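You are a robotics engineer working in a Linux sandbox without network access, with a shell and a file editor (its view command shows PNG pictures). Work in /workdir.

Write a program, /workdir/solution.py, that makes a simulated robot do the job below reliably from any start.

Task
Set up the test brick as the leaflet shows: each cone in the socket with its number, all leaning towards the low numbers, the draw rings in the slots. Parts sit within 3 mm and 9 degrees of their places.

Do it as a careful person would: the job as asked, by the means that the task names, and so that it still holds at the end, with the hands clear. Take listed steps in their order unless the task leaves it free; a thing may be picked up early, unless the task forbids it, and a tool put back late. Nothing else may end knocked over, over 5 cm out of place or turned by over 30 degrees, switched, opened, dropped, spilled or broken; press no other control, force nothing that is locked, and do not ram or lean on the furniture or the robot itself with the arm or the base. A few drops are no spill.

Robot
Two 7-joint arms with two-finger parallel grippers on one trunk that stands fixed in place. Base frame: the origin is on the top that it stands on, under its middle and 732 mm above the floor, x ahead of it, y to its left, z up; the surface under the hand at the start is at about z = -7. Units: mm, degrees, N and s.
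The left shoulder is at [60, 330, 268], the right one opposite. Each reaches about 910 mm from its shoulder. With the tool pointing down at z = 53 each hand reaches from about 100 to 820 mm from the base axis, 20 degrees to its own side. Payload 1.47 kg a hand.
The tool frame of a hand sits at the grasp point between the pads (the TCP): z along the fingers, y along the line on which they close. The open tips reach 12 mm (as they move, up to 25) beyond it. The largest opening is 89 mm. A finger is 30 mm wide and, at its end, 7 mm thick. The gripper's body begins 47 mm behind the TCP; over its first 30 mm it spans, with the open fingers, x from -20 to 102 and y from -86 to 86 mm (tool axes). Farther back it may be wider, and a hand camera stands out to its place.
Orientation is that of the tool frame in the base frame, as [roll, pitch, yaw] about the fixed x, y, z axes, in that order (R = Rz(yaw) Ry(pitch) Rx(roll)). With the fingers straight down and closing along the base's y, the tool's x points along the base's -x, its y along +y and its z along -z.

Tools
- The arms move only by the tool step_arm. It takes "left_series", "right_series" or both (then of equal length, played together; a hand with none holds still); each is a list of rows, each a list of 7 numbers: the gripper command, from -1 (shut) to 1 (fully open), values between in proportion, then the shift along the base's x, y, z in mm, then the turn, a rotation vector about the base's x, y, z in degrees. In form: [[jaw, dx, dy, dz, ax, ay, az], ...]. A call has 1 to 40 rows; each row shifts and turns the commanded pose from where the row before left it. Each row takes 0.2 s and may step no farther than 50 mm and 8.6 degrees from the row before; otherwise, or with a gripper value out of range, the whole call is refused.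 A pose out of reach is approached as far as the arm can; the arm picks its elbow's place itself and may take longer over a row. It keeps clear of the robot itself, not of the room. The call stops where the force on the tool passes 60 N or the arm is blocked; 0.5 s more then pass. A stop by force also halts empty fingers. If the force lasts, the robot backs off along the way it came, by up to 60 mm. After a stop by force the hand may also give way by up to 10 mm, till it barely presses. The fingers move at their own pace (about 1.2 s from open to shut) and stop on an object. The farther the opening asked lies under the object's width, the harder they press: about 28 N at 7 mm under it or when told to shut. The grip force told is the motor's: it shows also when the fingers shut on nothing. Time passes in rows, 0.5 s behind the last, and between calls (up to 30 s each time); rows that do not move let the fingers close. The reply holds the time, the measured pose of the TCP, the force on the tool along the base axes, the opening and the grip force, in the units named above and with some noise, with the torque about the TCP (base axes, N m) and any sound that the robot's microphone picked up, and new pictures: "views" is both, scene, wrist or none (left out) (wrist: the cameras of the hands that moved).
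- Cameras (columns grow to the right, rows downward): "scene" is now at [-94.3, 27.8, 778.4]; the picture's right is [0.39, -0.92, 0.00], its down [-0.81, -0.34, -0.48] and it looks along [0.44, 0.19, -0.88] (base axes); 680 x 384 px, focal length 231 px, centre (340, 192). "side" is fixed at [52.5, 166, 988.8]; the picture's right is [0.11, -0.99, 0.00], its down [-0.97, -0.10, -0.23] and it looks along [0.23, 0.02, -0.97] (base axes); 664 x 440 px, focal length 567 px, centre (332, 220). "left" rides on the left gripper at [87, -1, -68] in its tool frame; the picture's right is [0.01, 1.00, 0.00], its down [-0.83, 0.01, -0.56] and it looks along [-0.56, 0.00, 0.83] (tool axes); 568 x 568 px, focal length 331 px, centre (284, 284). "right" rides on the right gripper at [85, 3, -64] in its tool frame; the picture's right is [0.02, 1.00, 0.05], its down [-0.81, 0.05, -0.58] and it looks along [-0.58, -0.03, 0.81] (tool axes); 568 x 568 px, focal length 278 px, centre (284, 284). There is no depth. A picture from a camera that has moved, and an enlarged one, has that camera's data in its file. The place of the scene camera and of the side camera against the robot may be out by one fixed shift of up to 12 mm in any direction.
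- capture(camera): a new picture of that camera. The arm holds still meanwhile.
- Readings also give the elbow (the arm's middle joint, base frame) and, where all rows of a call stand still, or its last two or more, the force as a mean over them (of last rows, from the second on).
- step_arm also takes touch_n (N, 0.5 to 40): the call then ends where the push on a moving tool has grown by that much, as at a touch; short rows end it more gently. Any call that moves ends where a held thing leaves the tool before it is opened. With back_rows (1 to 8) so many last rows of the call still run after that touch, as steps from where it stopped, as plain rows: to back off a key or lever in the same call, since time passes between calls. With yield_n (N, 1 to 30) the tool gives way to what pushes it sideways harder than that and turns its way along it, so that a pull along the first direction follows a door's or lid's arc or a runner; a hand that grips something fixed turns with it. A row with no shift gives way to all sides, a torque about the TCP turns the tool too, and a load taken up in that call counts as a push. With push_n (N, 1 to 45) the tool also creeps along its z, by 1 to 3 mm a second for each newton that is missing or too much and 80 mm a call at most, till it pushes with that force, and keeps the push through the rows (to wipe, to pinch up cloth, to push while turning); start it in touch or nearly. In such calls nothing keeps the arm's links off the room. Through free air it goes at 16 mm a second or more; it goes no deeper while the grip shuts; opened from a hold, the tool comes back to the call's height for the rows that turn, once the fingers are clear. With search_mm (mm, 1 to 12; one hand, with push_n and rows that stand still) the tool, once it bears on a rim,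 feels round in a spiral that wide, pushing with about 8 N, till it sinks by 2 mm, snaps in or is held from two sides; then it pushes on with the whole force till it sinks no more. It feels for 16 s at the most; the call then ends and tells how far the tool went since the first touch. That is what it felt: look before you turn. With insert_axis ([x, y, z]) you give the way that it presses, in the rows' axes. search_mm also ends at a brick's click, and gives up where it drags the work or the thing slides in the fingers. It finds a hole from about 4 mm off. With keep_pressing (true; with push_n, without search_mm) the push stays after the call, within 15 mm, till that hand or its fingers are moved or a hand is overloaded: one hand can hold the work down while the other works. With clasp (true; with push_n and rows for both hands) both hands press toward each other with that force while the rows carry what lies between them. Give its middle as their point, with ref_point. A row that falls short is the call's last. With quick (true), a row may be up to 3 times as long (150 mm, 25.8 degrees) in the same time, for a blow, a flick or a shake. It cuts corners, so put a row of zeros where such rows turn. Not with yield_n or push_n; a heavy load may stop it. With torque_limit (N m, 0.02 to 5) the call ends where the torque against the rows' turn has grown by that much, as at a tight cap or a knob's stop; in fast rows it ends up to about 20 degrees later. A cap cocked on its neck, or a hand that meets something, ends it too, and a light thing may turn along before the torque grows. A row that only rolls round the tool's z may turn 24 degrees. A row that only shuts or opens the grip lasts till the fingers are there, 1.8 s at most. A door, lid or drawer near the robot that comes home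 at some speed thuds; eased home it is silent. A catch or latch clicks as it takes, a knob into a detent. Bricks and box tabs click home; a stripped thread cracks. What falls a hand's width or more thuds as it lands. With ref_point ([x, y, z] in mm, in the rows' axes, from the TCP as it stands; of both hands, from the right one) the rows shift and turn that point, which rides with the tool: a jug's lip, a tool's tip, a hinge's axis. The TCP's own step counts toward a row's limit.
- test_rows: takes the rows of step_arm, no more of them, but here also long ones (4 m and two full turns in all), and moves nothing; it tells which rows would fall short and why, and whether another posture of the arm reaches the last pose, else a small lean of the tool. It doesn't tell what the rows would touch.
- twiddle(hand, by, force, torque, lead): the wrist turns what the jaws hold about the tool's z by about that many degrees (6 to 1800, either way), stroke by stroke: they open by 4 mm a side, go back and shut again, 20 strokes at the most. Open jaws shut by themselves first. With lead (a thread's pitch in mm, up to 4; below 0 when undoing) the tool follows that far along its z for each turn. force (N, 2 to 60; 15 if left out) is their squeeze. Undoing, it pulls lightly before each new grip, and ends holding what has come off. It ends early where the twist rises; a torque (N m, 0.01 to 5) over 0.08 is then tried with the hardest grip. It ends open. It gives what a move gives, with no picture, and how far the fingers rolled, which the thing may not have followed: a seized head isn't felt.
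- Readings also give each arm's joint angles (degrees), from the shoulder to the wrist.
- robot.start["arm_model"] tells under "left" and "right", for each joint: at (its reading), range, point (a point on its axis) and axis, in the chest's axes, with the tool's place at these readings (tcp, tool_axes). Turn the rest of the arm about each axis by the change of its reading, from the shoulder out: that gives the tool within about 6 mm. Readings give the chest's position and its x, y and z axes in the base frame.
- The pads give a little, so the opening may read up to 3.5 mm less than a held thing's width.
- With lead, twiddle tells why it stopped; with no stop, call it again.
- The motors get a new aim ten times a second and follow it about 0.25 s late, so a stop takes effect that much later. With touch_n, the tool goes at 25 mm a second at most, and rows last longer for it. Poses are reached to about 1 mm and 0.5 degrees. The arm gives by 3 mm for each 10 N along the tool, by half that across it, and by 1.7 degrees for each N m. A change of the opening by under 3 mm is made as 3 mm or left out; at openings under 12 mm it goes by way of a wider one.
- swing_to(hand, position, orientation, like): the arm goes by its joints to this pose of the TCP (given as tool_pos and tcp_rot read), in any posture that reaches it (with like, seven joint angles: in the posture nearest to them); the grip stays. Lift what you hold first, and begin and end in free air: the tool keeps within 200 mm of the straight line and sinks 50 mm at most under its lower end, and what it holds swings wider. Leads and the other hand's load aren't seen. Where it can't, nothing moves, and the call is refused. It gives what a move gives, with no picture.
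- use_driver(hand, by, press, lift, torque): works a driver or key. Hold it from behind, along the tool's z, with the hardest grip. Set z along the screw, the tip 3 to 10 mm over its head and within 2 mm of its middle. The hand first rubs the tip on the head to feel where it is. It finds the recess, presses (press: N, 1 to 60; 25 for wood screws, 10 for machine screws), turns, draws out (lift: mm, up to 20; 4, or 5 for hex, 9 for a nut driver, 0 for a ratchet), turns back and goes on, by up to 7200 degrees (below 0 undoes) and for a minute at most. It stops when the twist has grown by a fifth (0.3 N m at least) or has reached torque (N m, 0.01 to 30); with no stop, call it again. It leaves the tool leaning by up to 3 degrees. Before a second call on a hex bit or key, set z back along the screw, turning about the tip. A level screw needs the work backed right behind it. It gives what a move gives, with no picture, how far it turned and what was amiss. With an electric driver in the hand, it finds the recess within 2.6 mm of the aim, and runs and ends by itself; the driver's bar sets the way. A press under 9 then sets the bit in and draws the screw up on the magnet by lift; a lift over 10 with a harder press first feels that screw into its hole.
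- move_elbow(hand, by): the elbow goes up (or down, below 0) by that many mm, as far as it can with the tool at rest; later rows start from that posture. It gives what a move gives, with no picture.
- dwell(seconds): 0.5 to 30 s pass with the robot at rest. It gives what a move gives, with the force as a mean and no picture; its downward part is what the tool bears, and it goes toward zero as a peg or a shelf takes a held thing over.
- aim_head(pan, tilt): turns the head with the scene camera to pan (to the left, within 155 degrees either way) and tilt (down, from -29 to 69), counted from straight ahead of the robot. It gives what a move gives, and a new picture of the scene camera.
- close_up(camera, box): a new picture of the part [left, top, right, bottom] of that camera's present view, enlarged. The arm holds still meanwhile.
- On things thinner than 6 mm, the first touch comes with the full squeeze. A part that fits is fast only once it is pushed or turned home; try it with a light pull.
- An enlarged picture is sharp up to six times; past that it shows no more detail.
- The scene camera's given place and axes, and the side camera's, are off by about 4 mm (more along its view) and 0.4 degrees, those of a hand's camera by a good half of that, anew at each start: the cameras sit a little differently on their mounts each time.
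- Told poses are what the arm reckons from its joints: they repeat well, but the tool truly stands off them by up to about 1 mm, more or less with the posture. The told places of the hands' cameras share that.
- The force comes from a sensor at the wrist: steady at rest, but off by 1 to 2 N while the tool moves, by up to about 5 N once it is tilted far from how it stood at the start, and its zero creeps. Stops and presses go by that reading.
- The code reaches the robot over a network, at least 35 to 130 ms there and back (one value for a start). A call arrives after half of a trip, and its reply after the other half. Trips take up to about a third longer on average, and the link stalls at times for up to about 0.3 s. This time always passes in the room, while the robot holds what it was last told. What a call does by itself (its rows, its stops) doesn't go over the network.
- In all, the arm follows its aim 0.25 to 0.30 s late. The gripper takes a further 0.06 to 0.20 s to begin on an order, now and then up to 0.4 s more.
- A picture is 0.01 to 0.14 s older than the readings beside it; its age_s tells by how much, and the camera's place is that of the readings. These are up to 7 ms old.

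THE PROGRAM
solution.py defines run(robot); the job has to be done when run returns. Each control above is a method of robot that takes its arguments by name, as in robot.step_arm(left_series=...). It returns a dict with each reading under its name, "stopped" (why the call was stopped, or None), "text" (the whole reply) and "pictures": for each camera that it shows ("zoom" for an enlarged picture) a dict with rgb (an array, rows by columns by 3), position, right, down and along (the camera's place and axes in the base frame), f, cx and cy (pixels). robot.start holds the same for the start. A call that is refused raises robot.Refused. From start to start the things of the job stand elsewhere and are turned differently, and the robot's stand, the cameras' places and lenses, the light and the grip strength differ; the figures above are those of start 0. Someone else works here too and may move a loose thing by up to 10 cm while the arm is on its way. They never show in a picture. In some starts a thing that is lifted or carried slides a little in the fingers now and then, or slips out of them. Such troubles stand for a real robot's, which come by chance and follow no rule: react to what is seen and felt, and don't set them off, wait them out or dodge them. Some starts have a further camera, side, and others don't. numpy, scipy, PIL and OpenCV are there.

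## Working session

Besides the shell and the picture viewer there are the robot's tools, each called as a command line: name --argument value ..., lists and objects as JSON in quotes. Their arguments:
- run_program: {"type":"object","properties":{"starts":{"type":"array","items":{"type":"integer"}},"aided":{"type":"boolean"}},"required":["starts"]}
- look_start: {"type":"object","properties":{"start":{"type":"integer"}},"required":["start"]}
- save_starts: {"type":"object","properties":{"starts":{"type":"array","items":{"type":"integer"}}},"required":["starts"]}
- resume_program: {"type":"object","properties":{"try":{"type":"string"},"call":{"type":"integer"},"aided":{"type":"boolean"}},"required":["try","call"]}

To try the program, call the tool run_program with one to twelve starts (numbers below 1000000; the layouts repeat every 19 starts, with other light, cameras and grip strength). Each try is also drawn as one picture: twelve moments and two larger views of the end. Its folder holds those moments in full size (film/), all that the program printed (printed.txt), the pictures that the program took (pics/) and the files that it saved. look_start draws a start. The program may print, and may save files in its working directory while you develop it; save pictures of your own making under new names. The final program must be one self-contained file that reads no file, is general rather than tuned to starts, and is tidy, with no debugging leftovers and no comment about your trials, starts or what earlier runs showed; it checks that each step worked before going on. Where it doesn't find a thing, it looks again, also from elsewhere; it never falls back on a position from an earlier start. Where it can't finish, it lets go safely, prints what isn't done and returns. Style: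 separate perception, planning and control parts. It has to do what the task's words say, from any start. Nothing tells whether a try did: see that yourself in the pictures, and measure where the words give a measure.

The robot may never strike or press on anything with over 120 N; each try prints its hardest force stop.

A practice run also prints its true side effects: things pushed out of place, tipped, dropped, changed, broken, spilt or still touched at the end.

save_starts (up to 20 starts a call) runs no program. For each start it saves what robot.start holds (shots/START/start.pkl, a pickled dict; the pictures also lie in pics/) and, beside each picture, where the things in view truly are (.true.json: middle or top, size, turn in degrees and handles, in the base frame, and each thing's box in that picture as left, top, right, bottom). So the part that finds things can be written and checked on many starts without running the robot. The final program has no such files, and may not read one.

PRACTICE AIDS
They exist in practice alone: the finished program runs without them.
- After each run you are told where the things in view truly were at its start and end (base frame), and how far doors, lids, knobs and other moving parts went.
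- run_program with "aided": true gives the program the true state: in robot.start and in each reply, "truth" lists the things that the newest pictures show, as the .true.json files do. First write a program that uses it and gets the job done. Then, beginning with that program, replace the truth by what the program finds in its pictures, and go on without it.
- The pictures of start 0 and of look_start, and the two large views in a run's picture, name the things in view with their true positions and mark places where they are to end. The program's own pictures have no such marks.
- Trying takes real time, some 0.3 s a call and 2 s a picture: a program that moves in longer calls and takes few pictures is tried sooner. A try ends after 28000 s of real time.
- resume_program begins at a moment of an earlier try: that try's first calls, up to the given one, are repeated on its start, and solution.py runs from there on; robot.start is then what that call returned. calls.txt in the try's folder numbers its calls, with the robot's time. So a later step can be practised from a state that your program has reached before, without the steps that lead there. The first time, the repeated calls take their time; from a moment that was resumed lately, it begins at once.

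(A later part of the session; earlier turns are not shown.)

```bash
cd /workdir && cat src/c_vision.py
```

```text
# ======================================================================================
# Perception: pictures, and fitting models to them
# ======================================================================================

OPPONENT = np.array([[1 / 3, 1 / 3, 1 / 3], [1, -1, 0], [0.5, 0.5, -1]], np.float32)
Scan = collections.namedtuple("Scan", "index outline pixels normals step probe offsets peaks darkens")


def blur(image, sigma):
    return cv2.GaussianBlur(image, (0, 0), sigma)


def sample(image, pixels):
    """Values at sub-pixel places, given as an array of rows by columns by 2."""
    pixels = np.clip(pixels - 0.5, -1e4, 1e4).astype(np.float32)
    return cv2.remap(image, pixels, None, cv2.INTER_LINEAR, borderMode=cv2.BORDER_REPLICATE)


def tone(rgb):
    """Log brightness, red against green and yellow against blue; shade leaves the last two."""
    return np.log(np.asarray(rgb, np.float32) + 6) @ OPPONENT.T


class View:
    """A picture with its camera. `cover` lists the (solid, pose) pairs that may hide things."""

    def __init__(self, picture, offset=(0, 0, 0), cover=()):
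        self.rgb = np.asarray(picture["rgb"], np.float32)
        self.pose = shift(offset) @ camera_pose(picture)
        self.eye = self.pose[:3, 3]
        self.f = picture["f"]
        self.centre = np.array([picture["cx"], picture["cy"]])
        self.size = np.array(self.rgb.shape[1::-1])
        self.cover = self.in_frame(cover)
        self.free = np.pad(1 - self.silhouette(self.cover)[1:-1, 1:-1], 1).astype(np.float32)
        self.contrast = blur(self.rgb @ OPPONENT.T, 0.8)
        slopes = np.linalg.norm(self.contrast[::3, 2::3] - self.contrast[::3, :-2:3], axis=2) / 2
        self.grain = max(0.25, float(np.percentile(slopes, 40)))
        self.tones = tone(blur(self.rgb, 1.0))

    def pixels(self, local):
        """Pixels of points in the camera's own axes."""
        return self.centre + self.f * local[..., :2] / np.maximum(local[..., 2:], 1.0)

    def project(self, points):
        return self.pixels(apply(inverse(self.pose), points))

    def rays(self, pixels):
        flat = (np.asarray(pixels, float) - self.centre) / self.f
        return np.concatenate([flat, np.ones_like(flat[..., :1])], -1) @ self.pose[:3, :3].T

    def on_plane(self, pixels, point, normal=Z):
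        rays = self.rays(pixels)
        return self.eye + rays * (((point - self.eye) @ normal) / (rays @ normal))[..., None]

    def contains(self, pixels, border=2):
        return np.all((pixels > border) & (pixels < self.size - border), -1)

    def in_frame(self, solids):
        """Those of the (solid, pose) pairs that reach into the picture."""
        corners = self.rays(self.size * [[0, 0], [1, 0], [1, 1], [0, 1]])
        inward = np.vstack([np.cross(corners, np.roll(corners, -1, 0)), self.pose[:3, 2]])
        return [(solid, pose) for solid, pose in solids
                if ((apply(pose, solid.corners) - self.eye) @ inward.T).max(0).min() > 0]

    def hidden(self, points, others=()):
        out = np.zeros(len(points), bool)
        for solid, pose in [*self.cover, *others]:
            back = inverse(pose)
            out |= solid.entry(apply(back, self.eye), apply(back, points), 1 / size_of(pose)) < 1
        return out

    def mm_per_pixel(self, point):
        return max(apply(inverse(self.pose), point)[2], 1.0) / self.f

    def fill(self, clouds, shrink=1):
        """A mask of the hulls of some sets of points, in a picture that many times smaller."""
        mask = np.zeros(tuple(self.size[::-1] // shrink), np.uint8)
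        for points in clouds:
            corners = np.clip(self.project(points) / shrink - 0.5, -2e4, 2e4)
            cv2.fillConvexPoly(mask, cv2.convexHull((corners * 16).astype(np.int32)), 1, shift=4)
        return mask

    def silhouette(self, solids, shrink=1):
        return self.fill([apply(pose, solid.corners) for solid, pose in solids], shrink)

    def tone_at(self, points):
        return np.median(sample(self.tones, self.project(points)[None])[0], 0)

    def background(self, width):
        """The tones of the picture with all things removed that are well under `width` pixels."""
        size = np.maximum(self.size * min(1.0, 21 / width), 8).astype(int)
        small = cv2.resize(np.uint8(self.rgb), tuple(size), interpolation=cv2.INTER_AREA)
        return tone(cv2.resize(cv2.medianBlur(small, 21), tuple(self.size)))

    def likeness(self, colour):
        """For each pixel, from 0 to 1, how much it looks like a surface of this tone."""
        off = self.tones - colour
        spread = 0.05 + 0.2 * length(np.median(off[::8, ::8, 1:], (0, 1)))
        too_dark = np.clip(-off[..., 0] - 0.45, 0, None) / 0.25
        return np.exp(-0.5 * ((off[..., 1:] ** 2).sum(-1) / spread ** 2 + too_dark ** 2))


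class Sighting:
    """A shape in a view, among `others` that may hide it.

    With a likeness map it is a coloured part, without one a light block with dark holes.
    """

    def __init__(self, view, shape, likeness=None, others=()):
        self.view, self.shape, self.likeness = view, shape, likeness
        self.others = view.in_frame(others)

    def scan(self, pose, reach):
        """Reads the picture across the shape's lines, to `reach` mm on either side of them."""
        view, shape = self.view, self.shape
        index, outline = shape.lines_seen(apply(inverse(pose), view.eye))
        world = apply(pose, shape.points[index])
        pixels = view.project(world)
        keep = view.contains(pixels, 3) & ~view.hidden(world, self.others)
        if not keep.any():
            return None
        index, outline, pixels = index[keep], outline[keep], pixels[keep]
        step = view.mm_per_pixel(np.median(world[keep], 0))
        along, out = (view.project(apply(pose, shape.points[index] + 0.1 * d[index])) - pixels
                      for d in (shape.along, shape.out))
        along = unit(along)
        normals = along[:, ::-1] * [1, -1]
        normals *= np.where((normals * out).sum(1) < 0, -1, 1)[:, None]
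        span = int(np.clip(np.ceil(reach / step), 2, 60))
        probe = pixels[:, None] + np.arange(-span - 3, span + 4)[:, None] * normals[:, None]
        profile = np.mean([sample(view.contrast, probe + k * along[:, None])
                           for k in (-1.5, 0, 1.5)], 0)
        slope = (profile[:, 2:] - profile[:, :-2]) / 2
        strength = np.linalg.norm(slope, axis=2)
        a, b, c = strength[:, 1:-3], strength[:, 2:-2], strength[:, 3:-1]
        fine = np.clip(0.5 * (a - c) / np.minimum(a - 2 * b + c, -1e-6), -0.5, 0.5)
        return Scan(index, outline, pixels, normals, step, probe, np.arange(-span, span + 1) + fine,
                    b * ((b >= a) & (b >= c)), slope[:, 2:-2, 0] < 0)

    def find_edges(self, pose, reach):
        """Picks for each point of the shape's lines the likeliest edge near it."""
        scan = self.scan(pose, reach)
        if scan is None:
            self.points, self.found, self.normals = np.zeros((1, 3)), np.zeros(2), np.zeros((1, 2))
            self.weights, self.step = np.zeros(1), 1.0
            return
        span = scan.offsets.shape[1] // 2
        if self.likeness is None:
            fits = np.where(scan.darkens, 1.0, 0.4 * ~self.shape.on_rim[scan.index, None])
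        else:
            like = sample(self.likeness, scan.probe)
            fits = np.where(scan.outline[:, None], np.clip(like[:, :-6] - like[:, 6:], 0.12, 1),
                            0.5 * (reach < 1.5))
        score = np.sqrt(scan.peaks) * fits * np.exp(-0.5 * (scan.offsets / span) ** 2)
        pick = np.arange(len(score)), score.argmax(1)
        self.points, self.normals, self.step = self.shape.points[scan.index], scan.normals, scan.step
        self.found = scan.pixels + scan.offsets[pick][:, None] * scan.normals
        self.weights = np.clip((scan.peaks[pick] - 0.7) / 2.5, 0, 1) * np.clip(fits[pick] * 4, 0, 1)

    def misses(self, pose):
        """How far, in pixels, the lines at this pose lie from the edges found."""
        return ((self.view.project(apply(pose, self.points)) - self.found) * self.normals).sum(1)

    def support(self, pose, rims_only=False):
        """The share of the shape's lines that lies on clear edges; the outline counts most."""
        scan = self.scan(pose, 1.5)
        if scan is None:
            return 0.0
        clear = (np.clip(scan.peaks / self.view.grain - 2, 0, 1)
                 * np.clip(4 * scan.peaks / (scan.peaks.max(1, keepdims=True) + 1e-6), 0, 1))
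        hits = (clear * np.exp(-(scan.offsets / max(1.6, 0.5 / scan.step)) ** 2)).max(1)
        on_rim = self.shape.on_rim[scan.index]
        weights = on_rim if rims_only else np.where(scan.outline, 1.0, 0.3 + 0.2 * on_rim)
        return float(hits @ weights / max(weights.sum(), 30))


def fit_edges(sightings, poses_of, spread, reaches):
    """Finds the numbers x for which poses_of(x) lays each sighting's shape on its edges.

    `spread` tells how far each number may plausibly be from zero; `reaches` are the
    narrowing search widths in mm. Returns x and its standard errors.
    """
    spread = np.asarray(spread, float)
    free = np.flatnonzero(spread > 0)
    x = np.zeros(len(spread))
    prior = np.diag(spread[free] ** -2.0)
    normal = prior

    def misses(values):
        return np.concatenate([s.misses(p) for s, p in zip(sightings, poses_of(values))])

    for reach in reaches:
        for sighting, pose in zip(sightings, poses_of(x)):
            sighting.find_edges(pose, reach)
        weights = np.concatenate([s.weights for s in sightings])
        width = np.concatenate([np.full(len(s.weights), max(0.7, 0.3 * reach / s.step))
                                for s in sightings])
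        now = misses(x)
        steps = np.eye(len(x))[free] * 1e-4
        slopes = np.stack([(misses(x + step) - now) / 1e-4 for step in steps], 1)
        for _ in range(5):
            now = misses(x)
            trust = weights / (1 + (now / width) ** 2) ** 2 / (3 * width) ** 2
            normal = slopes.T @ (slopes * trust[:, None]) + prior
            x[free] -= np.linalg.solve(normal, slopes.T @ (trust * now) + prior @ x[free])
    errors = np.zeros(len(x))
    errors[free] = np.sqrt(np.diag(np.linalg.inv(normal)))
    return x, errors
```

```bash
cd /workdir && cat src/d_finding.py
```

```text
# ======================================================================================
# Perception: finding the things
# ======================================================================================

TABLE_GUESS = -5.0
SEARCH_AREA = (620, 450)
# How far a part may be from a guess: shifts along and turns about x, y and z.
RESTING, SEATED, LOOSE = [3, 3, 0.5, 0, 0, 8], [1.5, 1.5, 0.7, 5, 5, 5], [3, 3, 3, 8, 8, 8]
Match = collections.namedtuple("Match", "quality pose")
NO_MATCH = Match(0.0, None)


def best_of(matches):
    return max(matches, key=lambda match: match.quality, default=NO_MATCH)


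def level_grid(frame, half_x, half_y, step):
    """Points of a frame's x-y plane, as rows (along y) by columns (along x) by 3."""
    x, y = np.meshgrid(*(np.arange(-round(h / step), round(h / step) + 1) * step
                         for h in (half_x, half_y)))
    return apply(frame, np.stack([x, y, 0 * x], -1))


def rectify(view, image, points, others=()):
    """An image's values at a grid of points, and whether each point is in plain sight."""
    pixels = view.project(points)
    return sample(image, pixels), sample(view.free - view.silhouette(view.in_frame(others)), pixels) > 0.5


def find_leaflet(view):
    """The scaled pose of the leaflet, a large light board that faces the robot, or None."""
    light = cv2.morphologyEx(view.tones[..., 0], cv2.MORPH_CLOSE, np.ones((7, 7)))
    table, seen = rectify(view, light, level_grid(shift([250, 0, TABLE_GUESS]), 150, 250, 10))
    paper = np.clip((light - np.median(table[seen]) - 0.3) / 0.45, 0, 1)
    layers = np.dstack([blur(paper, 2.5), view.free])
    steps = np.linspace(0.06, 0.94, 7)[:, None]
    edges = list(zip(SHEET, np.roll(SHEET, -1, 0)))
    border = np.vstack([a + steps * (b - a) for a, b in edges])
    outward = np.repeat([unit((a + b) / 2 - SHEET.mean(0)) for a, b in edges], len(steps), 0)
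    probes = np.vstack([border - 16 * outward, border + 16 * outward])
    places = level_grid(shift([600, 0, TABLE_GUESS]), 300, 600, 15).reshape(-1, 3)
    guesses = []
    for yaw, size in itertools.product(range(-180, 12, 4), (0.96, 1.03, 1.1)):
        pose = turn(Z * yaw) @ scaling(size)
        inner, outer = np.split(
            sample(layers, view.project(places[:, None] + apply(pose, probes))), 2, 1)
        score = ((inner[..., 0] - 1.5 * outer[..., 0]) * inner[..., 1] * outer[..., 1]).mean(1)
        guesses.append((score.max(), shift(places[score.argmax()]) @ pose))
    fits = []
    for _, guess in sorted(guesses, key=lambda g: -g[0])[:5]:
        def poses(x):
            return [nudged(guess, x) @ scaling(1 + x[6])]

        sighting = Sighting(view, LEAFLET, paper)
        x, _ = fit_edges([sighting], poses, [30, 30, 2, 0, 0, 8, 0.06], [25, 18, 12, 8, 6])
        support = sighting.support(poses(x)[0])
        fits.append((support * len(sighting.points), support, poses(x)[0]))
    count, support, pose = max(fits, key=lambda f: f[0])
    return pose if support > 0.6 and count > 55 else None


def find_bench(view, leaflet):
    """A frame under the leaflet whose x runs along the planks, and so along the back wall."""
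    frame = upright(leaflet[:3, 3], heading(leaflet[:3, 0]))
    points = level_grid(frame @ shift([0, -330, 0]), 480, 300, 2.0)
    light, free = rectify(view, tone(view.rgb)[..., 0], points)
    bare = free & (np.abs(blur(light, 2) - np.median(light[free])) < 0.35)
    grain = (blur(light, 0.8) - blur(light, 2.5)) * cv2.erode(np.uint8(bare), np.ones((9, 9)))

    def streakiness(yaw):
        across = (points @ (frame @ turn(Z * yaw))[:3, 1] / 3).ravel()
        return (np.bincount((across - across.min()).astype(int), grain.ravel()) ** 2).sum()

    return frame @ turn(Z * max(np.arange(-35, 35, 0.5), key=streakiness))


def calibrate(view, tool):
    """By how much, in tool axes, a hand camera sits off its told place; None if unclear."""
    pads = [(x, y, z) for x in (-5, 5) for y in (-45, 45) for z in (-5, -15)]
    dark = np.clip(1 - (view.tones[..., 0] - view.tone_at(apply(tool, pads))[0]) / 0.7, 0, 1)
    sighting = Sighting(view, OPEN_FINGERS, dark, [(KNUCKLES, tool)])
    x, _ = fit_edges([sighting], lambda x: [tool @ shift(x)], [3, 3, 3], [7, 5, 3, 2, 1, 0.7])
    return -x if sighting.support(tool @ shift(x)) > 0.6 else None


def woodiness(view):
    """High where the picture is yellowish and light, as the brick and the holder are."""
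    return view.tones @ np.float32([0.4, -0.4, 1])


def block_pattern(shape, points):
    """1 where these points of its top's plane lie on a block, 0 in its holes, between round it."""
    pattern = np.where(np.all(np.abs(points[..., :2]) < shape.corners.max(0)[:2], -1), 1, 0.6)
    for corners, _ in shape.rims:
        inward = np.cross(Z, np.roll(corners, -1, 0) - corners)
        pattern *= (points @ inward.T - (corners * inward).sum(1)).min(-1) < 0
    return np.float32(pattern)


def fit_block(view, shape, guess, doubt, others=(), size_doubt=0.0, height_doubt=0.0):
    """Refines the pose of a block, which may be off by about `doubt` mm."""
    def poses(x):
        return [nudged(guess, x) @ scaling(1 + x[6])]

    sighting = Sighting(view, shape, None, others)
    reaches = [r for r in (8, 5, 3) if r <= 2 * doubt] + [2, 1, 0.6]
    x, _ = fit_edges([sighting], poses, [doubt, doubt, height_doubt, 0, 0, doubt / 2, size_doubt], reaches)
    pose = poses(x)[0]
    quality = sighting.support(pose)
    return Match(min(quality, sighting.support(pose, rims_only=True)) if size_doubt else quality, pose)


def align_block(view, shape, guess):
    """Turns and shifts a rough pose of a block till the pattern of its holes agrees."""
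    half, step, slack = shape.corners.max(0)[:2] + 6, 1.5, 16
    pattern = blur(block_pattern(shape, level_grid(np.eye(4), *half, step)), 1.0)
    light = view.tones[..., 0] if shape is BRICK else woodiness(view)
    matches = []
    for flip in (0, 180):
        turned = []
        for yaw in range(flip - 6, flip + 7, 3):
            frame = guess @ turn(Z * yaw)
            image, seen = rectify(view, light, level_grid(frame, *(half + slack * step), step))
            image[~seen] = np.median(image[seen]) if seen.any() else 0
            _, top, _, at = cv2.minMaxLoc(cv2.matchTemplate(image, pattern, cv2.TM_CCOEFF_NORMED))
            turned.append(Match(top, frame @ shift([*(np.array(at) - slack) * step, 0])))
        matches.append(best_of(turned))
    return [match.pose for match in matches]


def find_blocks(view, shape, area, scale, others=()):
    """Matches for the brick or the holder anywhere round the level frame `area`, the best first."""
    step = 4.0
    top = area @ shift(-Z * shape.corners[:, 2].min() * scale)
    points = level_grid(top, *SEARCH_AREA, step)
    wood, seen = rectify(view, blur(woodiness(view), 1.5), points, others)
    if seen.sum() < 400:
        return []
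    wood = np.float32(np.where(seen, np.clip(wood - np.percentile(wood[seen], 35), 0, 0.5), 0.15))
    patch = level_grid(np.eye(4), 160, 160, step) / scale
    best, best_yaw = np.full(seen.shape, -1.0), np.zeros(seen.shape)
    for yaw in range(0, 180, 5):
        beyond = (np.abs(apply(turn(-Z * yaw), patch)[..., :2]) - shape.corners.max(0)[:2]).max(-1)
        inside, around = beyond < 0, np.abs(beyond - 16) < 12
        score = cv2.filter2D(wood, -1, inside / inside.sum() - around / around.sum())
        best_yaw[score > best] = yaw
        best = np.maximum(best, score)
    matches = []
    while len(matches) < 4 and best.max() > 0.06:
        peak = np.unravel_index(best.argmax(), best.shape)
        rough = upright(points[peak], heading(area[:3, 0]) + best_yaw[peak]) @ scaling(scale)
        quality, pose = best_of(fit_block(view, shape, guess, 5, others, size_doubt=0.04)
                                for guess in align_block(view, shape, rough))
        matches.append(Match(quality, squared(pose) @ scaling(scale)))
        best[np.linalg.norm(points - points[peak], axis=-1) < 80] = -1
    return sorted(matches, key=lambda match: -match.quality)


def measure_block(views, shape, guess, others=()):
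    """A block's pose with its true height and scale, from views of different sides."""
    def poses(x):
        return [nudged(guess, x) @ scaling(1 + x[6])] * len(views)

    sightings = [Sighting(view, shape, None, others) for view in views]
    x, _ = fit_edges(sightings, poses, [5, 5, 6, 0, 0, 2, 0.04], [6, 4, 3, 2, 1.5, 1])
    pose = poses(x)[0]
    return Match(min(fit_block(view, shape, pose, 1, others).quality for view in views), pose)


def part_mask(view, shape, pose, shrink=1):
    """The pixels that a part fills; one can see through a ring."""
    mask = view.silhouette(shape.placed(pose), shrink)
    bores = [view.fill([apply(pose, corners)], shrink) for corners, _ in shape.rims]
    return mask & ~np.min(bores, 0) if bores else mask


def colour_in(view, mask):
    chosen = view.tones[(mask > 0) & (view.free > 0)]
    return np.median(chosen, 0) if len(chosen) else np.zeros(3, np.float32)


def refine(sightings, guess, spread, reach, frame=None):
    """Lays a part on the edges within reach; `spread` tells how far it may shift and turn."""
    def poses(x):
        return [nudged(guess, x, frame)] * len(sightings)

    x, _ = fit_edges(sightings, poses, spread, [r for r in (8, 5, 3, 2, 1, 0.6) if r <= reach])
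    return Match(np.mean([s.support(pose) for s, pose in zip(sightings, poses(x))]), poses(x)[0])


def polish(sightings, guess, spread, frame=None):
    """The best fit near a guess; a poor one is shaken, as it may have caught on a wrong edge."""
    best = best_of(refine(sightings, guess, spread, reach, frame) for reach in (1, 2 * max(spread[:3])))
    for k, jolt in enumerate(np.random.default_rng(0).normal(size=(36, 6)) * spread):
        if best.quality > 0.97 - k / 600:
            break
        start = nudged(guess, jolt, frame) if k % 3 == 2 else nudged(best.pose, jolt / 2, frame)
        rival = refine(sightings, start, spread, 3 if k % 3 else 2, frame)
        if rival.quality > best.quality + 0.01:
            best = rival
    return best


def fit_part(view, shape, guess, spread, others=(), frame=None):
    """Refines the pose of a part that is known to within a few mm."""
    likeness = view.likeness(colour_in(view, part_mask(view, shape, guess)))
    return polish([Sighting(view, shape, likeness, others)], guess, spread, frame)


def find_cone_in_hole(view, floor, others):
    """The match and the colour of a cone that stands, turned any way, on a hole's floor."""
    colour = view.tone_at(apply(floor, np.vstack([circle(3, 6) + Z * z for z in range(16, 34, 3)])))
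    sightings = [Sighting(view, CONE, view.likeness(colour), others)]
    rough = best_of(refine(sightings, floor @ turn(Z * yaw), RESTING, 5) for yaw in range(0, 360, 20))
    match = best_of(fit_part(view, CONE, rough.pose @ turn(Z * yaw), RESTING, others)
                    for yaw in ((0,) if rough.quality > 0.9 else (0, 120, 240)))
    return match, colour_in(view, part_mask(view, CONE, match.pose))


def name_cones(colours):
    """For the tones of some cones in the same light, which of CONE_TINTS each one has."""
    known = np.array(list(CONE_TINTS.values()))
    return min(itertools.permutations(range(len(known)), len(colours)),
               key=lambda order: np.var(colours - known[list(order)], 0) @ [0.1, 1, 1])


def find_blobs(view, tint, area, others):
    """Small patches that differ from the bench by about this tint, the likeliest first.

    Each is given by its middle in the picture and its colour.
    """
    tones, seen = rectify(view, view.tones, level_grid(area, *SEARCH_AREA, 8), others)
    bench = np.median(tones[seen], 0) if seen.sum() > 10 else np.median(view.tones, (0, 1))
    ground = view.background(110 / view.mm_per_pixel(view.on_plane(view.size / 2, area[:3, 3])))
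    weights = np.float32([0.3, 1, 0.7])
    off, wanted = (view.tones - ground) * weights, (bench + tint - ground) * weights
    scale = np.maximum(np.linalg.norm(wanted, axis=-1), 0.15)
    share = (off * unit(wanted)).sum(-1) / scale
    astray = np.linalg.norm(np.cross(off, unit(wanted)), axis=-1) / scale
    score = np.minimum(share, 1.2) - astray / np.maximum(share, 1)
    screens = [pair for pair in view.in_frame(others) if pair[0] not in BRICK.solids + HOLDER.solids]
    mask = np.uint8((score > 0.25) & (view.free > view.silhouette(screens)))
    count, labels, stats, middles = cv2.connectedComponentsWithStats(
        cv2.morphologyEx(mask, cv2.MORPH_OPEN, np.ones((2, 2))))
    blobs = []
    for k in range(1, count):
        point = view.on_plane(middles[k], area[:3, 3] + 25 * Z)
        extent = stats[k, cv2.CC_STAT_AREA] * view.mm_per_pixel(point) ** 2
        if 120 < extent < 6000 and np.all(np.abs(apply(inverse(area), point)[:2]) < SEARCH_AREA):
            merit = score[labels == k].mean() * min(extent, 600)
            blobs.append((merit, middles[k], colour_in(view, labels == k)))
    return [blob[1:] for blob in sorted(blobs, key=lambda blob: -blob[0])]


def find_part(view, shape, colour, rests, pixel, others=()):
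    """The best match near a pixel for a part that lies, turned any way, in one of these rests."""
    sighting = Sighting(view, shape, view.likeness(colour), others)
    shrink = max(1, int(1.0 / view.mm_per_pixel(view.on_plane(pixel, rests[0][:3, 3]))))
    evidence = cv2.resize(np.float32((sighting.likeness - 0.35) * view.free),
                          tuple(view.size // shrink), interpolation=cv2.INTER_AREA)
    slack = 20
    evidence = np.pad(evidence, slack)
    guesses = []
    for rest, yaw in itertools.product(rests, range(0, 360, 10)):
        pose = turn(Z * yaw) @ rest
        middle = apply(pose, shape.middle)
        mask = part_mask(view, shape, shift(view.on_plane(pixel, middle) - middle) @ pose, shrink)
        halo = cv2.dilate(mask, np.ones((7, 7)))
        left, top, width, height = cv2.boundingRect(halo)
        if not width:
            continue
        pattern = np.float32(1.5 * mask - 0.5 * halo)[top:top + height, left:left + width]
        window = evidence[top:top + height + 2 * slack, left:left + width + 2 * slack]
        _, score, _, at = cv2.minMaxLoc(cv2.matchTemplate(window, pattern, cv2.TM_CCORR))
        found = view.on_plane(pixel + (np.array(at) - slack) * shrink, middle)
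        guesses.append(Match(score, shift(found - middle) @ pose))
    guesses.sort(key=lambda guess: -guess.quality)
    match = best_of(refine([sighting], guess.pose, RESTING, 3) for guess in guesses[:16])
    return polish([sighting], match.pose, RESTING) if match.quality > 0.3 else match


def find_tumbled(views, shape, blobs, scale, others):
    """The match of a part that may lean any way, from its blob in views of different sides."""
    sightings = [Sighting(view, shape, view.likeness(colour), others)
                 for view, (_, colour) in zip(views, blobs)]
    rays = [unit(view.rays(pixel)) for view, (pixel, _) in zip(views, blobs)]
    across = [np.eye(3) - np.outer(ray, ray) for ray in rays]
    centre = np.linalg.lstsq(sum(across), sum(a @ view.eye for a, view in zip(across, views)))[0]
    body = (shape.points - 1.5 * shape.out)[::len(shape.points) // 70]
    heart = body.mean(0)
    likenesses = [blur(s.likeness, 1 / s.view.mm_per_pixel(centre)) for s in sightings]
    random = np.random.default_rng(0)
    turns, places = Rotation.random(600, random), np.tile(centre, (600, 1))
    for keep, jolt in ((300, 5.0), (150, 3.0), (80, 2.0), (40, 1.2)):
        family = np.repeat(np.arange(len(places)), 40)
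        jolts = random.normal(size=(len(family), 6)) * jolt
        jolts[::40] = 0
        turns = Rotation.from_rotvec(3 * jolts[:, 3:], degrees=True) * turns[family]
        places = places[family] + jolts[:, :3]
        points = scale * (body - heart) @ turns.as_matrix().swapaxes(1, 2) + places[:, None]
        score = sum(sample(likeness, view.project(points)).mean(1)
                    for view, likeness in zip(views, likenesses)).reshape(-1, 40)
        fittest = np.argsort(-score.max(1))[:keep]
        chosen = 40 * fittest + score.argmax(1)[fittest]
        turns, places = turns[chosen], places[chosen]
    rough = best_of(refine(sightings, make_pose(scale * axes, place) @ shift(-heart), LOOSE, 5)
                    for axes, place in zip(turns.as_matrix(), places))
    return polish(sightings, rough.pose, LOOSE)
```

```bash
cd /workdir && cat src/e_world.py src/f_planning.py
```

```text
# ======================================================================================
# What is known about the bench
# ======================================================================================

class Part:
    """A cone or a ring. `pose` is None while it is not known to rest anywhere."""

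    def __init__(self, name, shape, seats, tint):
        self.name, self.shape, self.seats, self.tint = name, shape, seats, np.float32(tint)
        self.pose = self.carrier = None

    def rests(self, pose, carrier=None):
        """Notes where the part is, and in which block."""
        self.pose, self.carrier = pose, carrier

    def middle(self):
        return apply(self.pose, self.shape.middle)

    def solids(self, pose):
        return [(solid, pose) for solid in BOUNDS[self.shape]]


class World:
    def __init__(self, leaflet, bench, arms):
        self.leaflet, self.leaflet_doubt, self.bench, self.arms = leaflet, 20.0, bench, arms
        depths = [apply(inverse(bench) @ leaflet, LEAFLET_STAND.corners)[:, 1] + LEDGE]
        for centres, radii in (arm.spheres(arm.joints) for arm in arms):
            depths.append(apply(inverse(bench), centres)[:, 1] + radii + 15)
        self.wall = bench @ shift(Y * np.concatenate(depths).max())
        self.table, self.scale = TABLE_GUESS, 1.0
        self.blocks = {}
        self.cones = [Part(f"cone {number}", CONE, [socket - SOCKET_DEPTH * Z], tint)
                      for socket, (number, tint) in zip(SOCKETS, CONE_TINTS.items())]
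        self.rings = [Part(f"ring {k + 1}", RING, SLOTS - SLOT_DEPTH * Z, RING_TINT)
                      for k in range(len(SLOTS))]
        self.parts = self.cones + self.rings

    def area(self):
        """A frame in the middle of the bench's top, in front of the leaflet."""
        return self.bench @ shift([0, -250, self.table - self.bench[2, 3]])

    def spots(self):
        """Places where there is work to do."""
        spots = [part.middle() for part in self.parts if part.pose is not None]
        for pose in self.blocks.values():
            spots += list(apply(pose, [-80 * X, 80 * X]))
        return spots + [self.area()[:3, 3]]

    def gauge(self, brick):
        """Takes the bench's height and the kit's size from the brick's measured pose."""
        scale = size_of(brick)
        table = brick[2, 3] - scale * BRICK_SIZE[2]
        rise, growth = shift(Z * (table - self.table)), scaling(scale / self.scale)
        for part in self.parts:
            if part.pose is not None:
                part.pose = rise @ part.pose @ growth
        holder = self.blocks[HOLDER] @ growth
        holder[2, 3] = table + scale * HOLDER_SIZE[2]
        self.table, self.scale, self.blocks = table, scale, {BRICK: brick, HOLDER: holder}

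    def is_taken(self, part, pose):
        """Whether another part is known to be at about this pose."""
        return any(length(other.middle() - apply(pose, part.shape.middle)) < 22
                   for other in self.parts if other is not part and other.pose is not None)

    def move_block(self, shape, pose):
        """Notes a block's new pose; what stands in it goes along."""
        for part in self.parts:
            if part.carrier is shape:
                part.pose = pose @ inverse(self.blocks[shape]) @ part.pose
        self.blocks[shape] = pose

    def goals(self, part):
        """The poses in which a part sits right; a ring may take any free slot, either way round."""
        taken = [other.pose for other in self.parts if other.carrier is BRICK and other is not part]
        seats = [self.blocks[BRICK] @ shift(seat) for seat in part.seats]
        return [seat @ turn(Z * yaw) for seat in seats for yaw in SYMMETRY[part.shape]
                if all(length((seat - pose)[:3, 3]) > 20 for pose in taken)]

    def solids(self, *without):
        """The loose things, as (solid, pose) pairs."""
        pairs = [(LEAFLET_STAND, self.leaflet)]
        for shape, pose in self.blocks.items():
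            if shape not in without:
                pairs += shape.placed(pose)
        for part in self.parts:
            if part.pose is not None and part not in without:
                pairs += part.solids(part.pose)
        return pairs

    def screens(self, *without):
        """What may hide a thing from a camera: the loose things and those in the hands."""
        return self.solids(*without) + [(solid, arm.tool @ pose) for arm in self.arms
                                        if arm.part not in without for solid, pose in arm.load()]


# ======================================================================================
# Planning
# ======================================================================================

CRUISE = 115.0
Grip = collections.namedtuple("Grip", "tool width cost")
Route = collections.namedtuple("Route", "path joints")
Transfer = collections.namedtuple("Transfer", "cost arm grip opening goal")


class Bodies:
    """Some (solid, pose) pairs, prepared for measuring distances to each of them."""

    def __init__(self, pairs):
        points = [apply(pose, solid.skeleton) for solid, pose in pairs]
        normals = [unit(solid.normals @ pose[:3, :3].T) for solid, pose in pairs]
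        self.offsets = np.concatenate([(p @ n.T).max(0) for p, n in zip(points, normals)])
        self.points, self.normals = np.vstack(points), np.vstack(normals)
        self.first_point, self.first_face = (np.cumsum([0] + [len(a) for a in arrays[:-1]])
                                             for arrays in (points, normals))

    def distances(self, points):
        """A table of bodies by points."""
        heights = self.normals @ points.T - self.offsets[:, None]
        return np.array([rows.max(0) for rows in np.split(heights, self.first_face[1:])])

    def gaps(self, other, pose):
        """Each body's distance from the other bodies at that pose."""
        there = self.distances(apply(pose, other.points)).min(1)
        back = other.distances(apply(inverse(pose), self.points)).min(0)
        return np.minimum(there, np.minimum.reduceat(back, self.first_point))


def hand_bodies(opening, load=()):
    return Bodies(gripper_solids(np.eye(4), opening) + list(load))


def pinch(point, closing, along, width, pitch):
    """The tool whose fingertips meet at the point, pitched about the closing axis from `along`."""
    frame = make_pose(np.stack([np.cross(closing, along), closing, along], 1), point)
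    return frame @ turn(Y * pitch) @ shift(-Z * tip_reach(width))


def standing_grips(shape, pose):
    """Grips from above: a cone between a face and the edge opposite, a ring across either way."""
    lines = []
    if shape is CONE:
        low, high = (apply(pose, cone_section(height)) for height in (34, 44))
        for edge, a, b in ((0, 1, 2), (1, 2, 0), (2, 0, 1)):
            closing = unit(np.cross(high[a] - low[a], low[b] - low[a]))
            across = (low[a] - low[edge]) @ closing
            along = np.cross(closing, unit(low[b] - low[a]))
            lines.append((low[edge] + closing * across / 2, closing, along, abs(across), 0))
    else:
        x, y, z = unit(pose[:3, :3].T)
        lines = [(apply(pose, Z * (RING_AXLE - 2)), y, -z, RING_WIDTH * size_of(pose), 0),
                 (apply(pose, Z * (RING_AXLE - 9)), x, -z, 2 * RING_RADIUS * size_of(pose), 3)]
    return [Grip(pinch(point, closing * sign, along, width, pitch), width,
                 cost + (pitch / 22) ** 2 + 0.3 * (pitch < 0))
            for point, closing, along, width, cost in lines for sign in (1, -1)
            for pitch in (0, 12, -12, 25, -25, 40, -40, 55, -55)]


def way_out(shape, pose):
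    """The direction in which open fingers come on to a standing part and leave it."""
    lean = -CONE_LEAN / (CONE_HEIGHT - CONE_FOOT) if shape is CONE else 0.0
    return unit(Z + lean * unit(pose[:3, 0]) * [1, 1, 0])


def hover(tool, shape, pose):
    """The tool drawn back from a part till the fingertips are just above it."""
    tips = apply(tool, [[x, 0, tip_reach(20)] for x in (-PAD_WIDTH / 2, PAD_WIDTH / 2)])
    rise = apply(pose, shape.corners)[:, 2].max() + 12 - tips[:, 2].min()
    return shift(way_out(shape, pose) * rise) @ tool


class Planner:
    """Plans for one arm, among the things as they are known now."""

    def __init__(self, world, arm, other, without=()):
        self.world, self.arm, self.other_shoulder = world, arm, other.shoulder
        loose = world.solids(*without)
        fixed = [(WALL, world.wall), other.column()] + [(solid, np.eye(4)) for solid in MAST]
        self.screens = [arm.column()] + fixed + loose[:1]
        self.things = Bodies(self.screens + [(TOP, world.area())] + loose[1:])
        self.doubts = np.zeros(len(self.things.first_face))
        self.doubts[:len(self.screens)] = 8
        self.doubts[len(self.screens) - 1] = world.leaflet_doubt
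        centres, radii = other.spheres(other.joints)
        self.other = (np.vstack([centres, apply(other.tool, [[0, 0, -40], [30, 0, -100]])]),
                      np.append(radii, [85, 90]))

    def room(self, hand, tool, joints):
        """The room to spare from each obstacle."""
        centres, radii = self.arm.spheres(joints)
        arm_gaps = (self.things.distances(centres) - radii).min(1) - 8
        arm_gaps[0] = np.inf
        gaps = np.minimum(self.things.gaps(hand, tool), arm_gaps) - self.doubts
        others, other_radii = self.other
        apart = np.minimum((np.linalg.norm(others[:, None] - centres, axis=2) - radii).min(1),
                           hand.distances(apply(inverse(tool), others)).min(0))
        return np.append(gaps, (apart - other_radii).min() - 25)

    def strain(self, hand, tools, least=2.0):
        """A cost for passing through these poses; infinite if one is out of reach or too tight."""
        joints, cost = self.arm.posture(tools[0]), 0.0
        for tool in tools:
            joints = None if joints is None else self.arm.track(joints, tool)
            if joints is None or joints[3] < STRAIGHT_ELBOW or joints[1] < -85:
                return np.inf
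            room = self.room(hand, tool, joints).min()
            if room < least:
                return np.inf
            spare = np.minimum(joints - self.arm.low, self.arm.high - joints).min()
            awkward = (6 / (spare + 6) + (12 / max(abs(joints[5]), 5)) ** 2 + (joints[2] / 50) ** 2
                       + (joints[4] / 100) ** 2 + (STRAIGHT_ELBOW / joints[3]) ** 4)
            cost = max(cost, 8 / (room + 1 - min(least, 0)) + awkward)
        return cost

    def raised(self, hand, tool, level=CRUISE):
        """The tool lifted till the hand and its load are above all that stands in the kit."""
        lowest = apply(tool, hand.points)[:, 2].min()
        return shift(Z * max(0.0, self.world.table + level - lowest)) @ tool

    def leg(self, start, end):
        """Poses between two stances, a row apart."""
        change = np.abs(end - start)
        sweep = np.radians(change[0]) * max(start[1], end[1])
        spin = abs(end[0] + end[5] - start[0] - start[5]) + length(change[3:5])
        count = int(max(length([sweep, *change[1:3]]) / 40, spin / 7.5)) + 1
        return [self.arm.pose(stance) for stance in np.linspace(start, end, count + 1)]

    def rehearse(self, hand, joints, path, needed):
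        """The joint angles at the end of a path; None if it lacks the needed room or reach."""
        for tool in path:
            joints = self.arm.track(joints, tool)
            if joints is None or np.any(self.room(hand, tool, joints) < needed):
                return None
        return joints

    def routes(self, hand, joints, start, goal, tries=64):
        """Paths that go up, across and down again without touching anything."""
        ends = [self.room(hand, start, joints)]
        if (arrival := self.arm.posture(goal)) is not None:
            ends.append(self.room(hand, goal, arrival))
        needed = np.min(ends, 0)
        needed = np.minimum(np.minimum(needed / 2, needed - 2), 12)
        first, last, up, over = (self.arm.stance(tool) for tool in (
            start, goal, self.raised(hand, start), self.raised(hand, goal)))
        detours = itertools.product((0, 60, 130, 220), (0, -70, 70, -160), (0, -70, 70, -160))
        for rise, *bulges in sorted(detours, key=lambda d: np.abs(d).sum())[:tries]:
            middle = [stance + [0, bulge, 0, 0, 0, 0] for stance, bulge in zip((up, over), bulges)]
            for stance in middle:
                stance[2] = max(stance[2] + rise / 3, min(up[2], over[2]) + rise)
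            stances = [first, *middle, last]
            path = [pose for a, b in zip(stances, stances[1:]) if length(b - a) > 0.5
                    for pose in self.leg(a, b)][1:-1] + [goal]
            if (end := self.rehearse(hand, joints, path, needed)) is not None:
                yield Route(path, end)

    def effort(self, tool):
        change = self.arm.stance(tool) - self.arm.stance(self.arm.tool)
        return length(change / [60, 400, 400, 90, 90, 180])

    def sees(self, tool, target, margin=8):
        sight = np.linspace(apply(tool, self.arm.camera[:3, 3]), target, 30)[:-3]
        return self.things.distances(sight)[:len(self.screens)].min() > margin

    def viewpoints(self, hand, target, distance, unlike=()):
        """Tool poses from which the hand camera sees a point, from another side than `unlike`."""
        options, ahead = [], 27.0
        slants = {30: 0, 18: 1.0, 42: 1.5, -22: 2.0, -34: 2.5}
        for side, slant, far in itertools.product(range(0, 360, 20), slants, (1, 1.3, 1.7)):
            aim = self.arm.camera[:3, 3] + apply(turn(-Y * ahead), Z * distance * far)
            tool = upright(target, side) @ turn(Y * (slant - ahead)) @ turn(X * 180) @ shift(-aim)
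            eye = apply(tool, self.arm.camera[:3, 3])
            alike = sum(max(0, 50 - angle_between(eye - target, e - target)) for e in unlike)
            twist = abs(self.arm.stance(tool)[5])
            cost = slants[slant] + 5 * (far - 1) + alike / 6 + self.effort(tool) + (twist / 140) ** 4
            options.append((cost, tool))
        for _, tool in sorted(options, key=lambda option: option[0]):
            if (self.sees(tool, target, margin=15) and gap(tool, self.raised(hand, tool))[0] == 0
                    and self.strain(hand, [tool], least=12) < 4):
                yield tool

    def parking_places(self, hand):
        """Poses that keep the arm away from where the other one may work, the best first."""
        busy = np.vstack([np.linspace(spot + 380 * Z, end, 5) for spot in self.world.spots()
                          for end in (spot + 100 * Z, self.other_shoulder + 250 * Z)])
        twist = self.arm.stance(self.arm.tool)[5].clip(-150, 150)
        options = []
        for bearing, reach, height, twist in itertools.product(
                range(-150, 151, 15), (300, 400, 500), (330, 450), (0, twist)):
            tool = self.arm.pose([bearing, reach, height, 0, 0, twist])
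            away = min(np.linalg.norm(busy - tool[:3, 3] - 80 * Z, axis=1).min(), 330)
            options.append((self.effort(tool) - away / 45, tool))
        for _, tool in sorted(options, key=lambda option: option[0]):
            if self.strain(hand, [tool], least=5) < np.inf:
                yield tool

    def visit_cost(self, part, pose, tool, width, opening):
        """The cost of the open hand's way to a part at this pose, and of lifting it from there."""
        empty = hand_bodies(opening)
        full = hand_bodies(width, part.solids(inverse(tool) @ pose))
        above, lifted = hover(tool, part.shape, pose), self.raised(full, tool)
        cost = self.strain(empty, [tool, between(tool, above, 0.5), above, self.raised(empty, above)])
        if cost == np.inf:
            return cost
        blind = not all(self.sees(place, pose[:3, 3]) for place in (tool, above))
        return cost + 8 * blind + 0.3 * self.strain(full, [shift(Z * 25) @ tool, shift(Z * 55) @ tool, lifted])

    def transfers(self, part, grips, goals):
        """The ways to take a part from where it rests to one of the goals."""
        found = []
        for grip in sorted(grips, key=lambda grip: grip.cost):
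            if len(found) > 5 and grip.cost > min(transfer.cost for transfer in found):
                break
            taking, opening = min(
                (extra + self.visit_cost(part, part.pose, grip.tool, grip.width, opening), opening)
                for extra, opening in ((0, grip.width + 20), (0.7, grip.width + 10)))
            for goal in goals if taking < np.inf else ():
                tool = goal @ inverse(part.pose) @ grip.tool
                setting = self.visit_cost(part, goal, tool, grip.width, grip.width + RELEASE)
                swing = abs(self.arm.stance(tool)[5] - self.arm.stance(grip.tool)[5])
                cost = grip.cost + taking + setting + swing / 300 + 0.3 * self.effort(grip.tool)
                if cost < np.inf:
                    found.append(Transfer(cost, self.arm, grip, opening, goal))
        return sorted(found, key=lambda transfer: transfer.cost)
```

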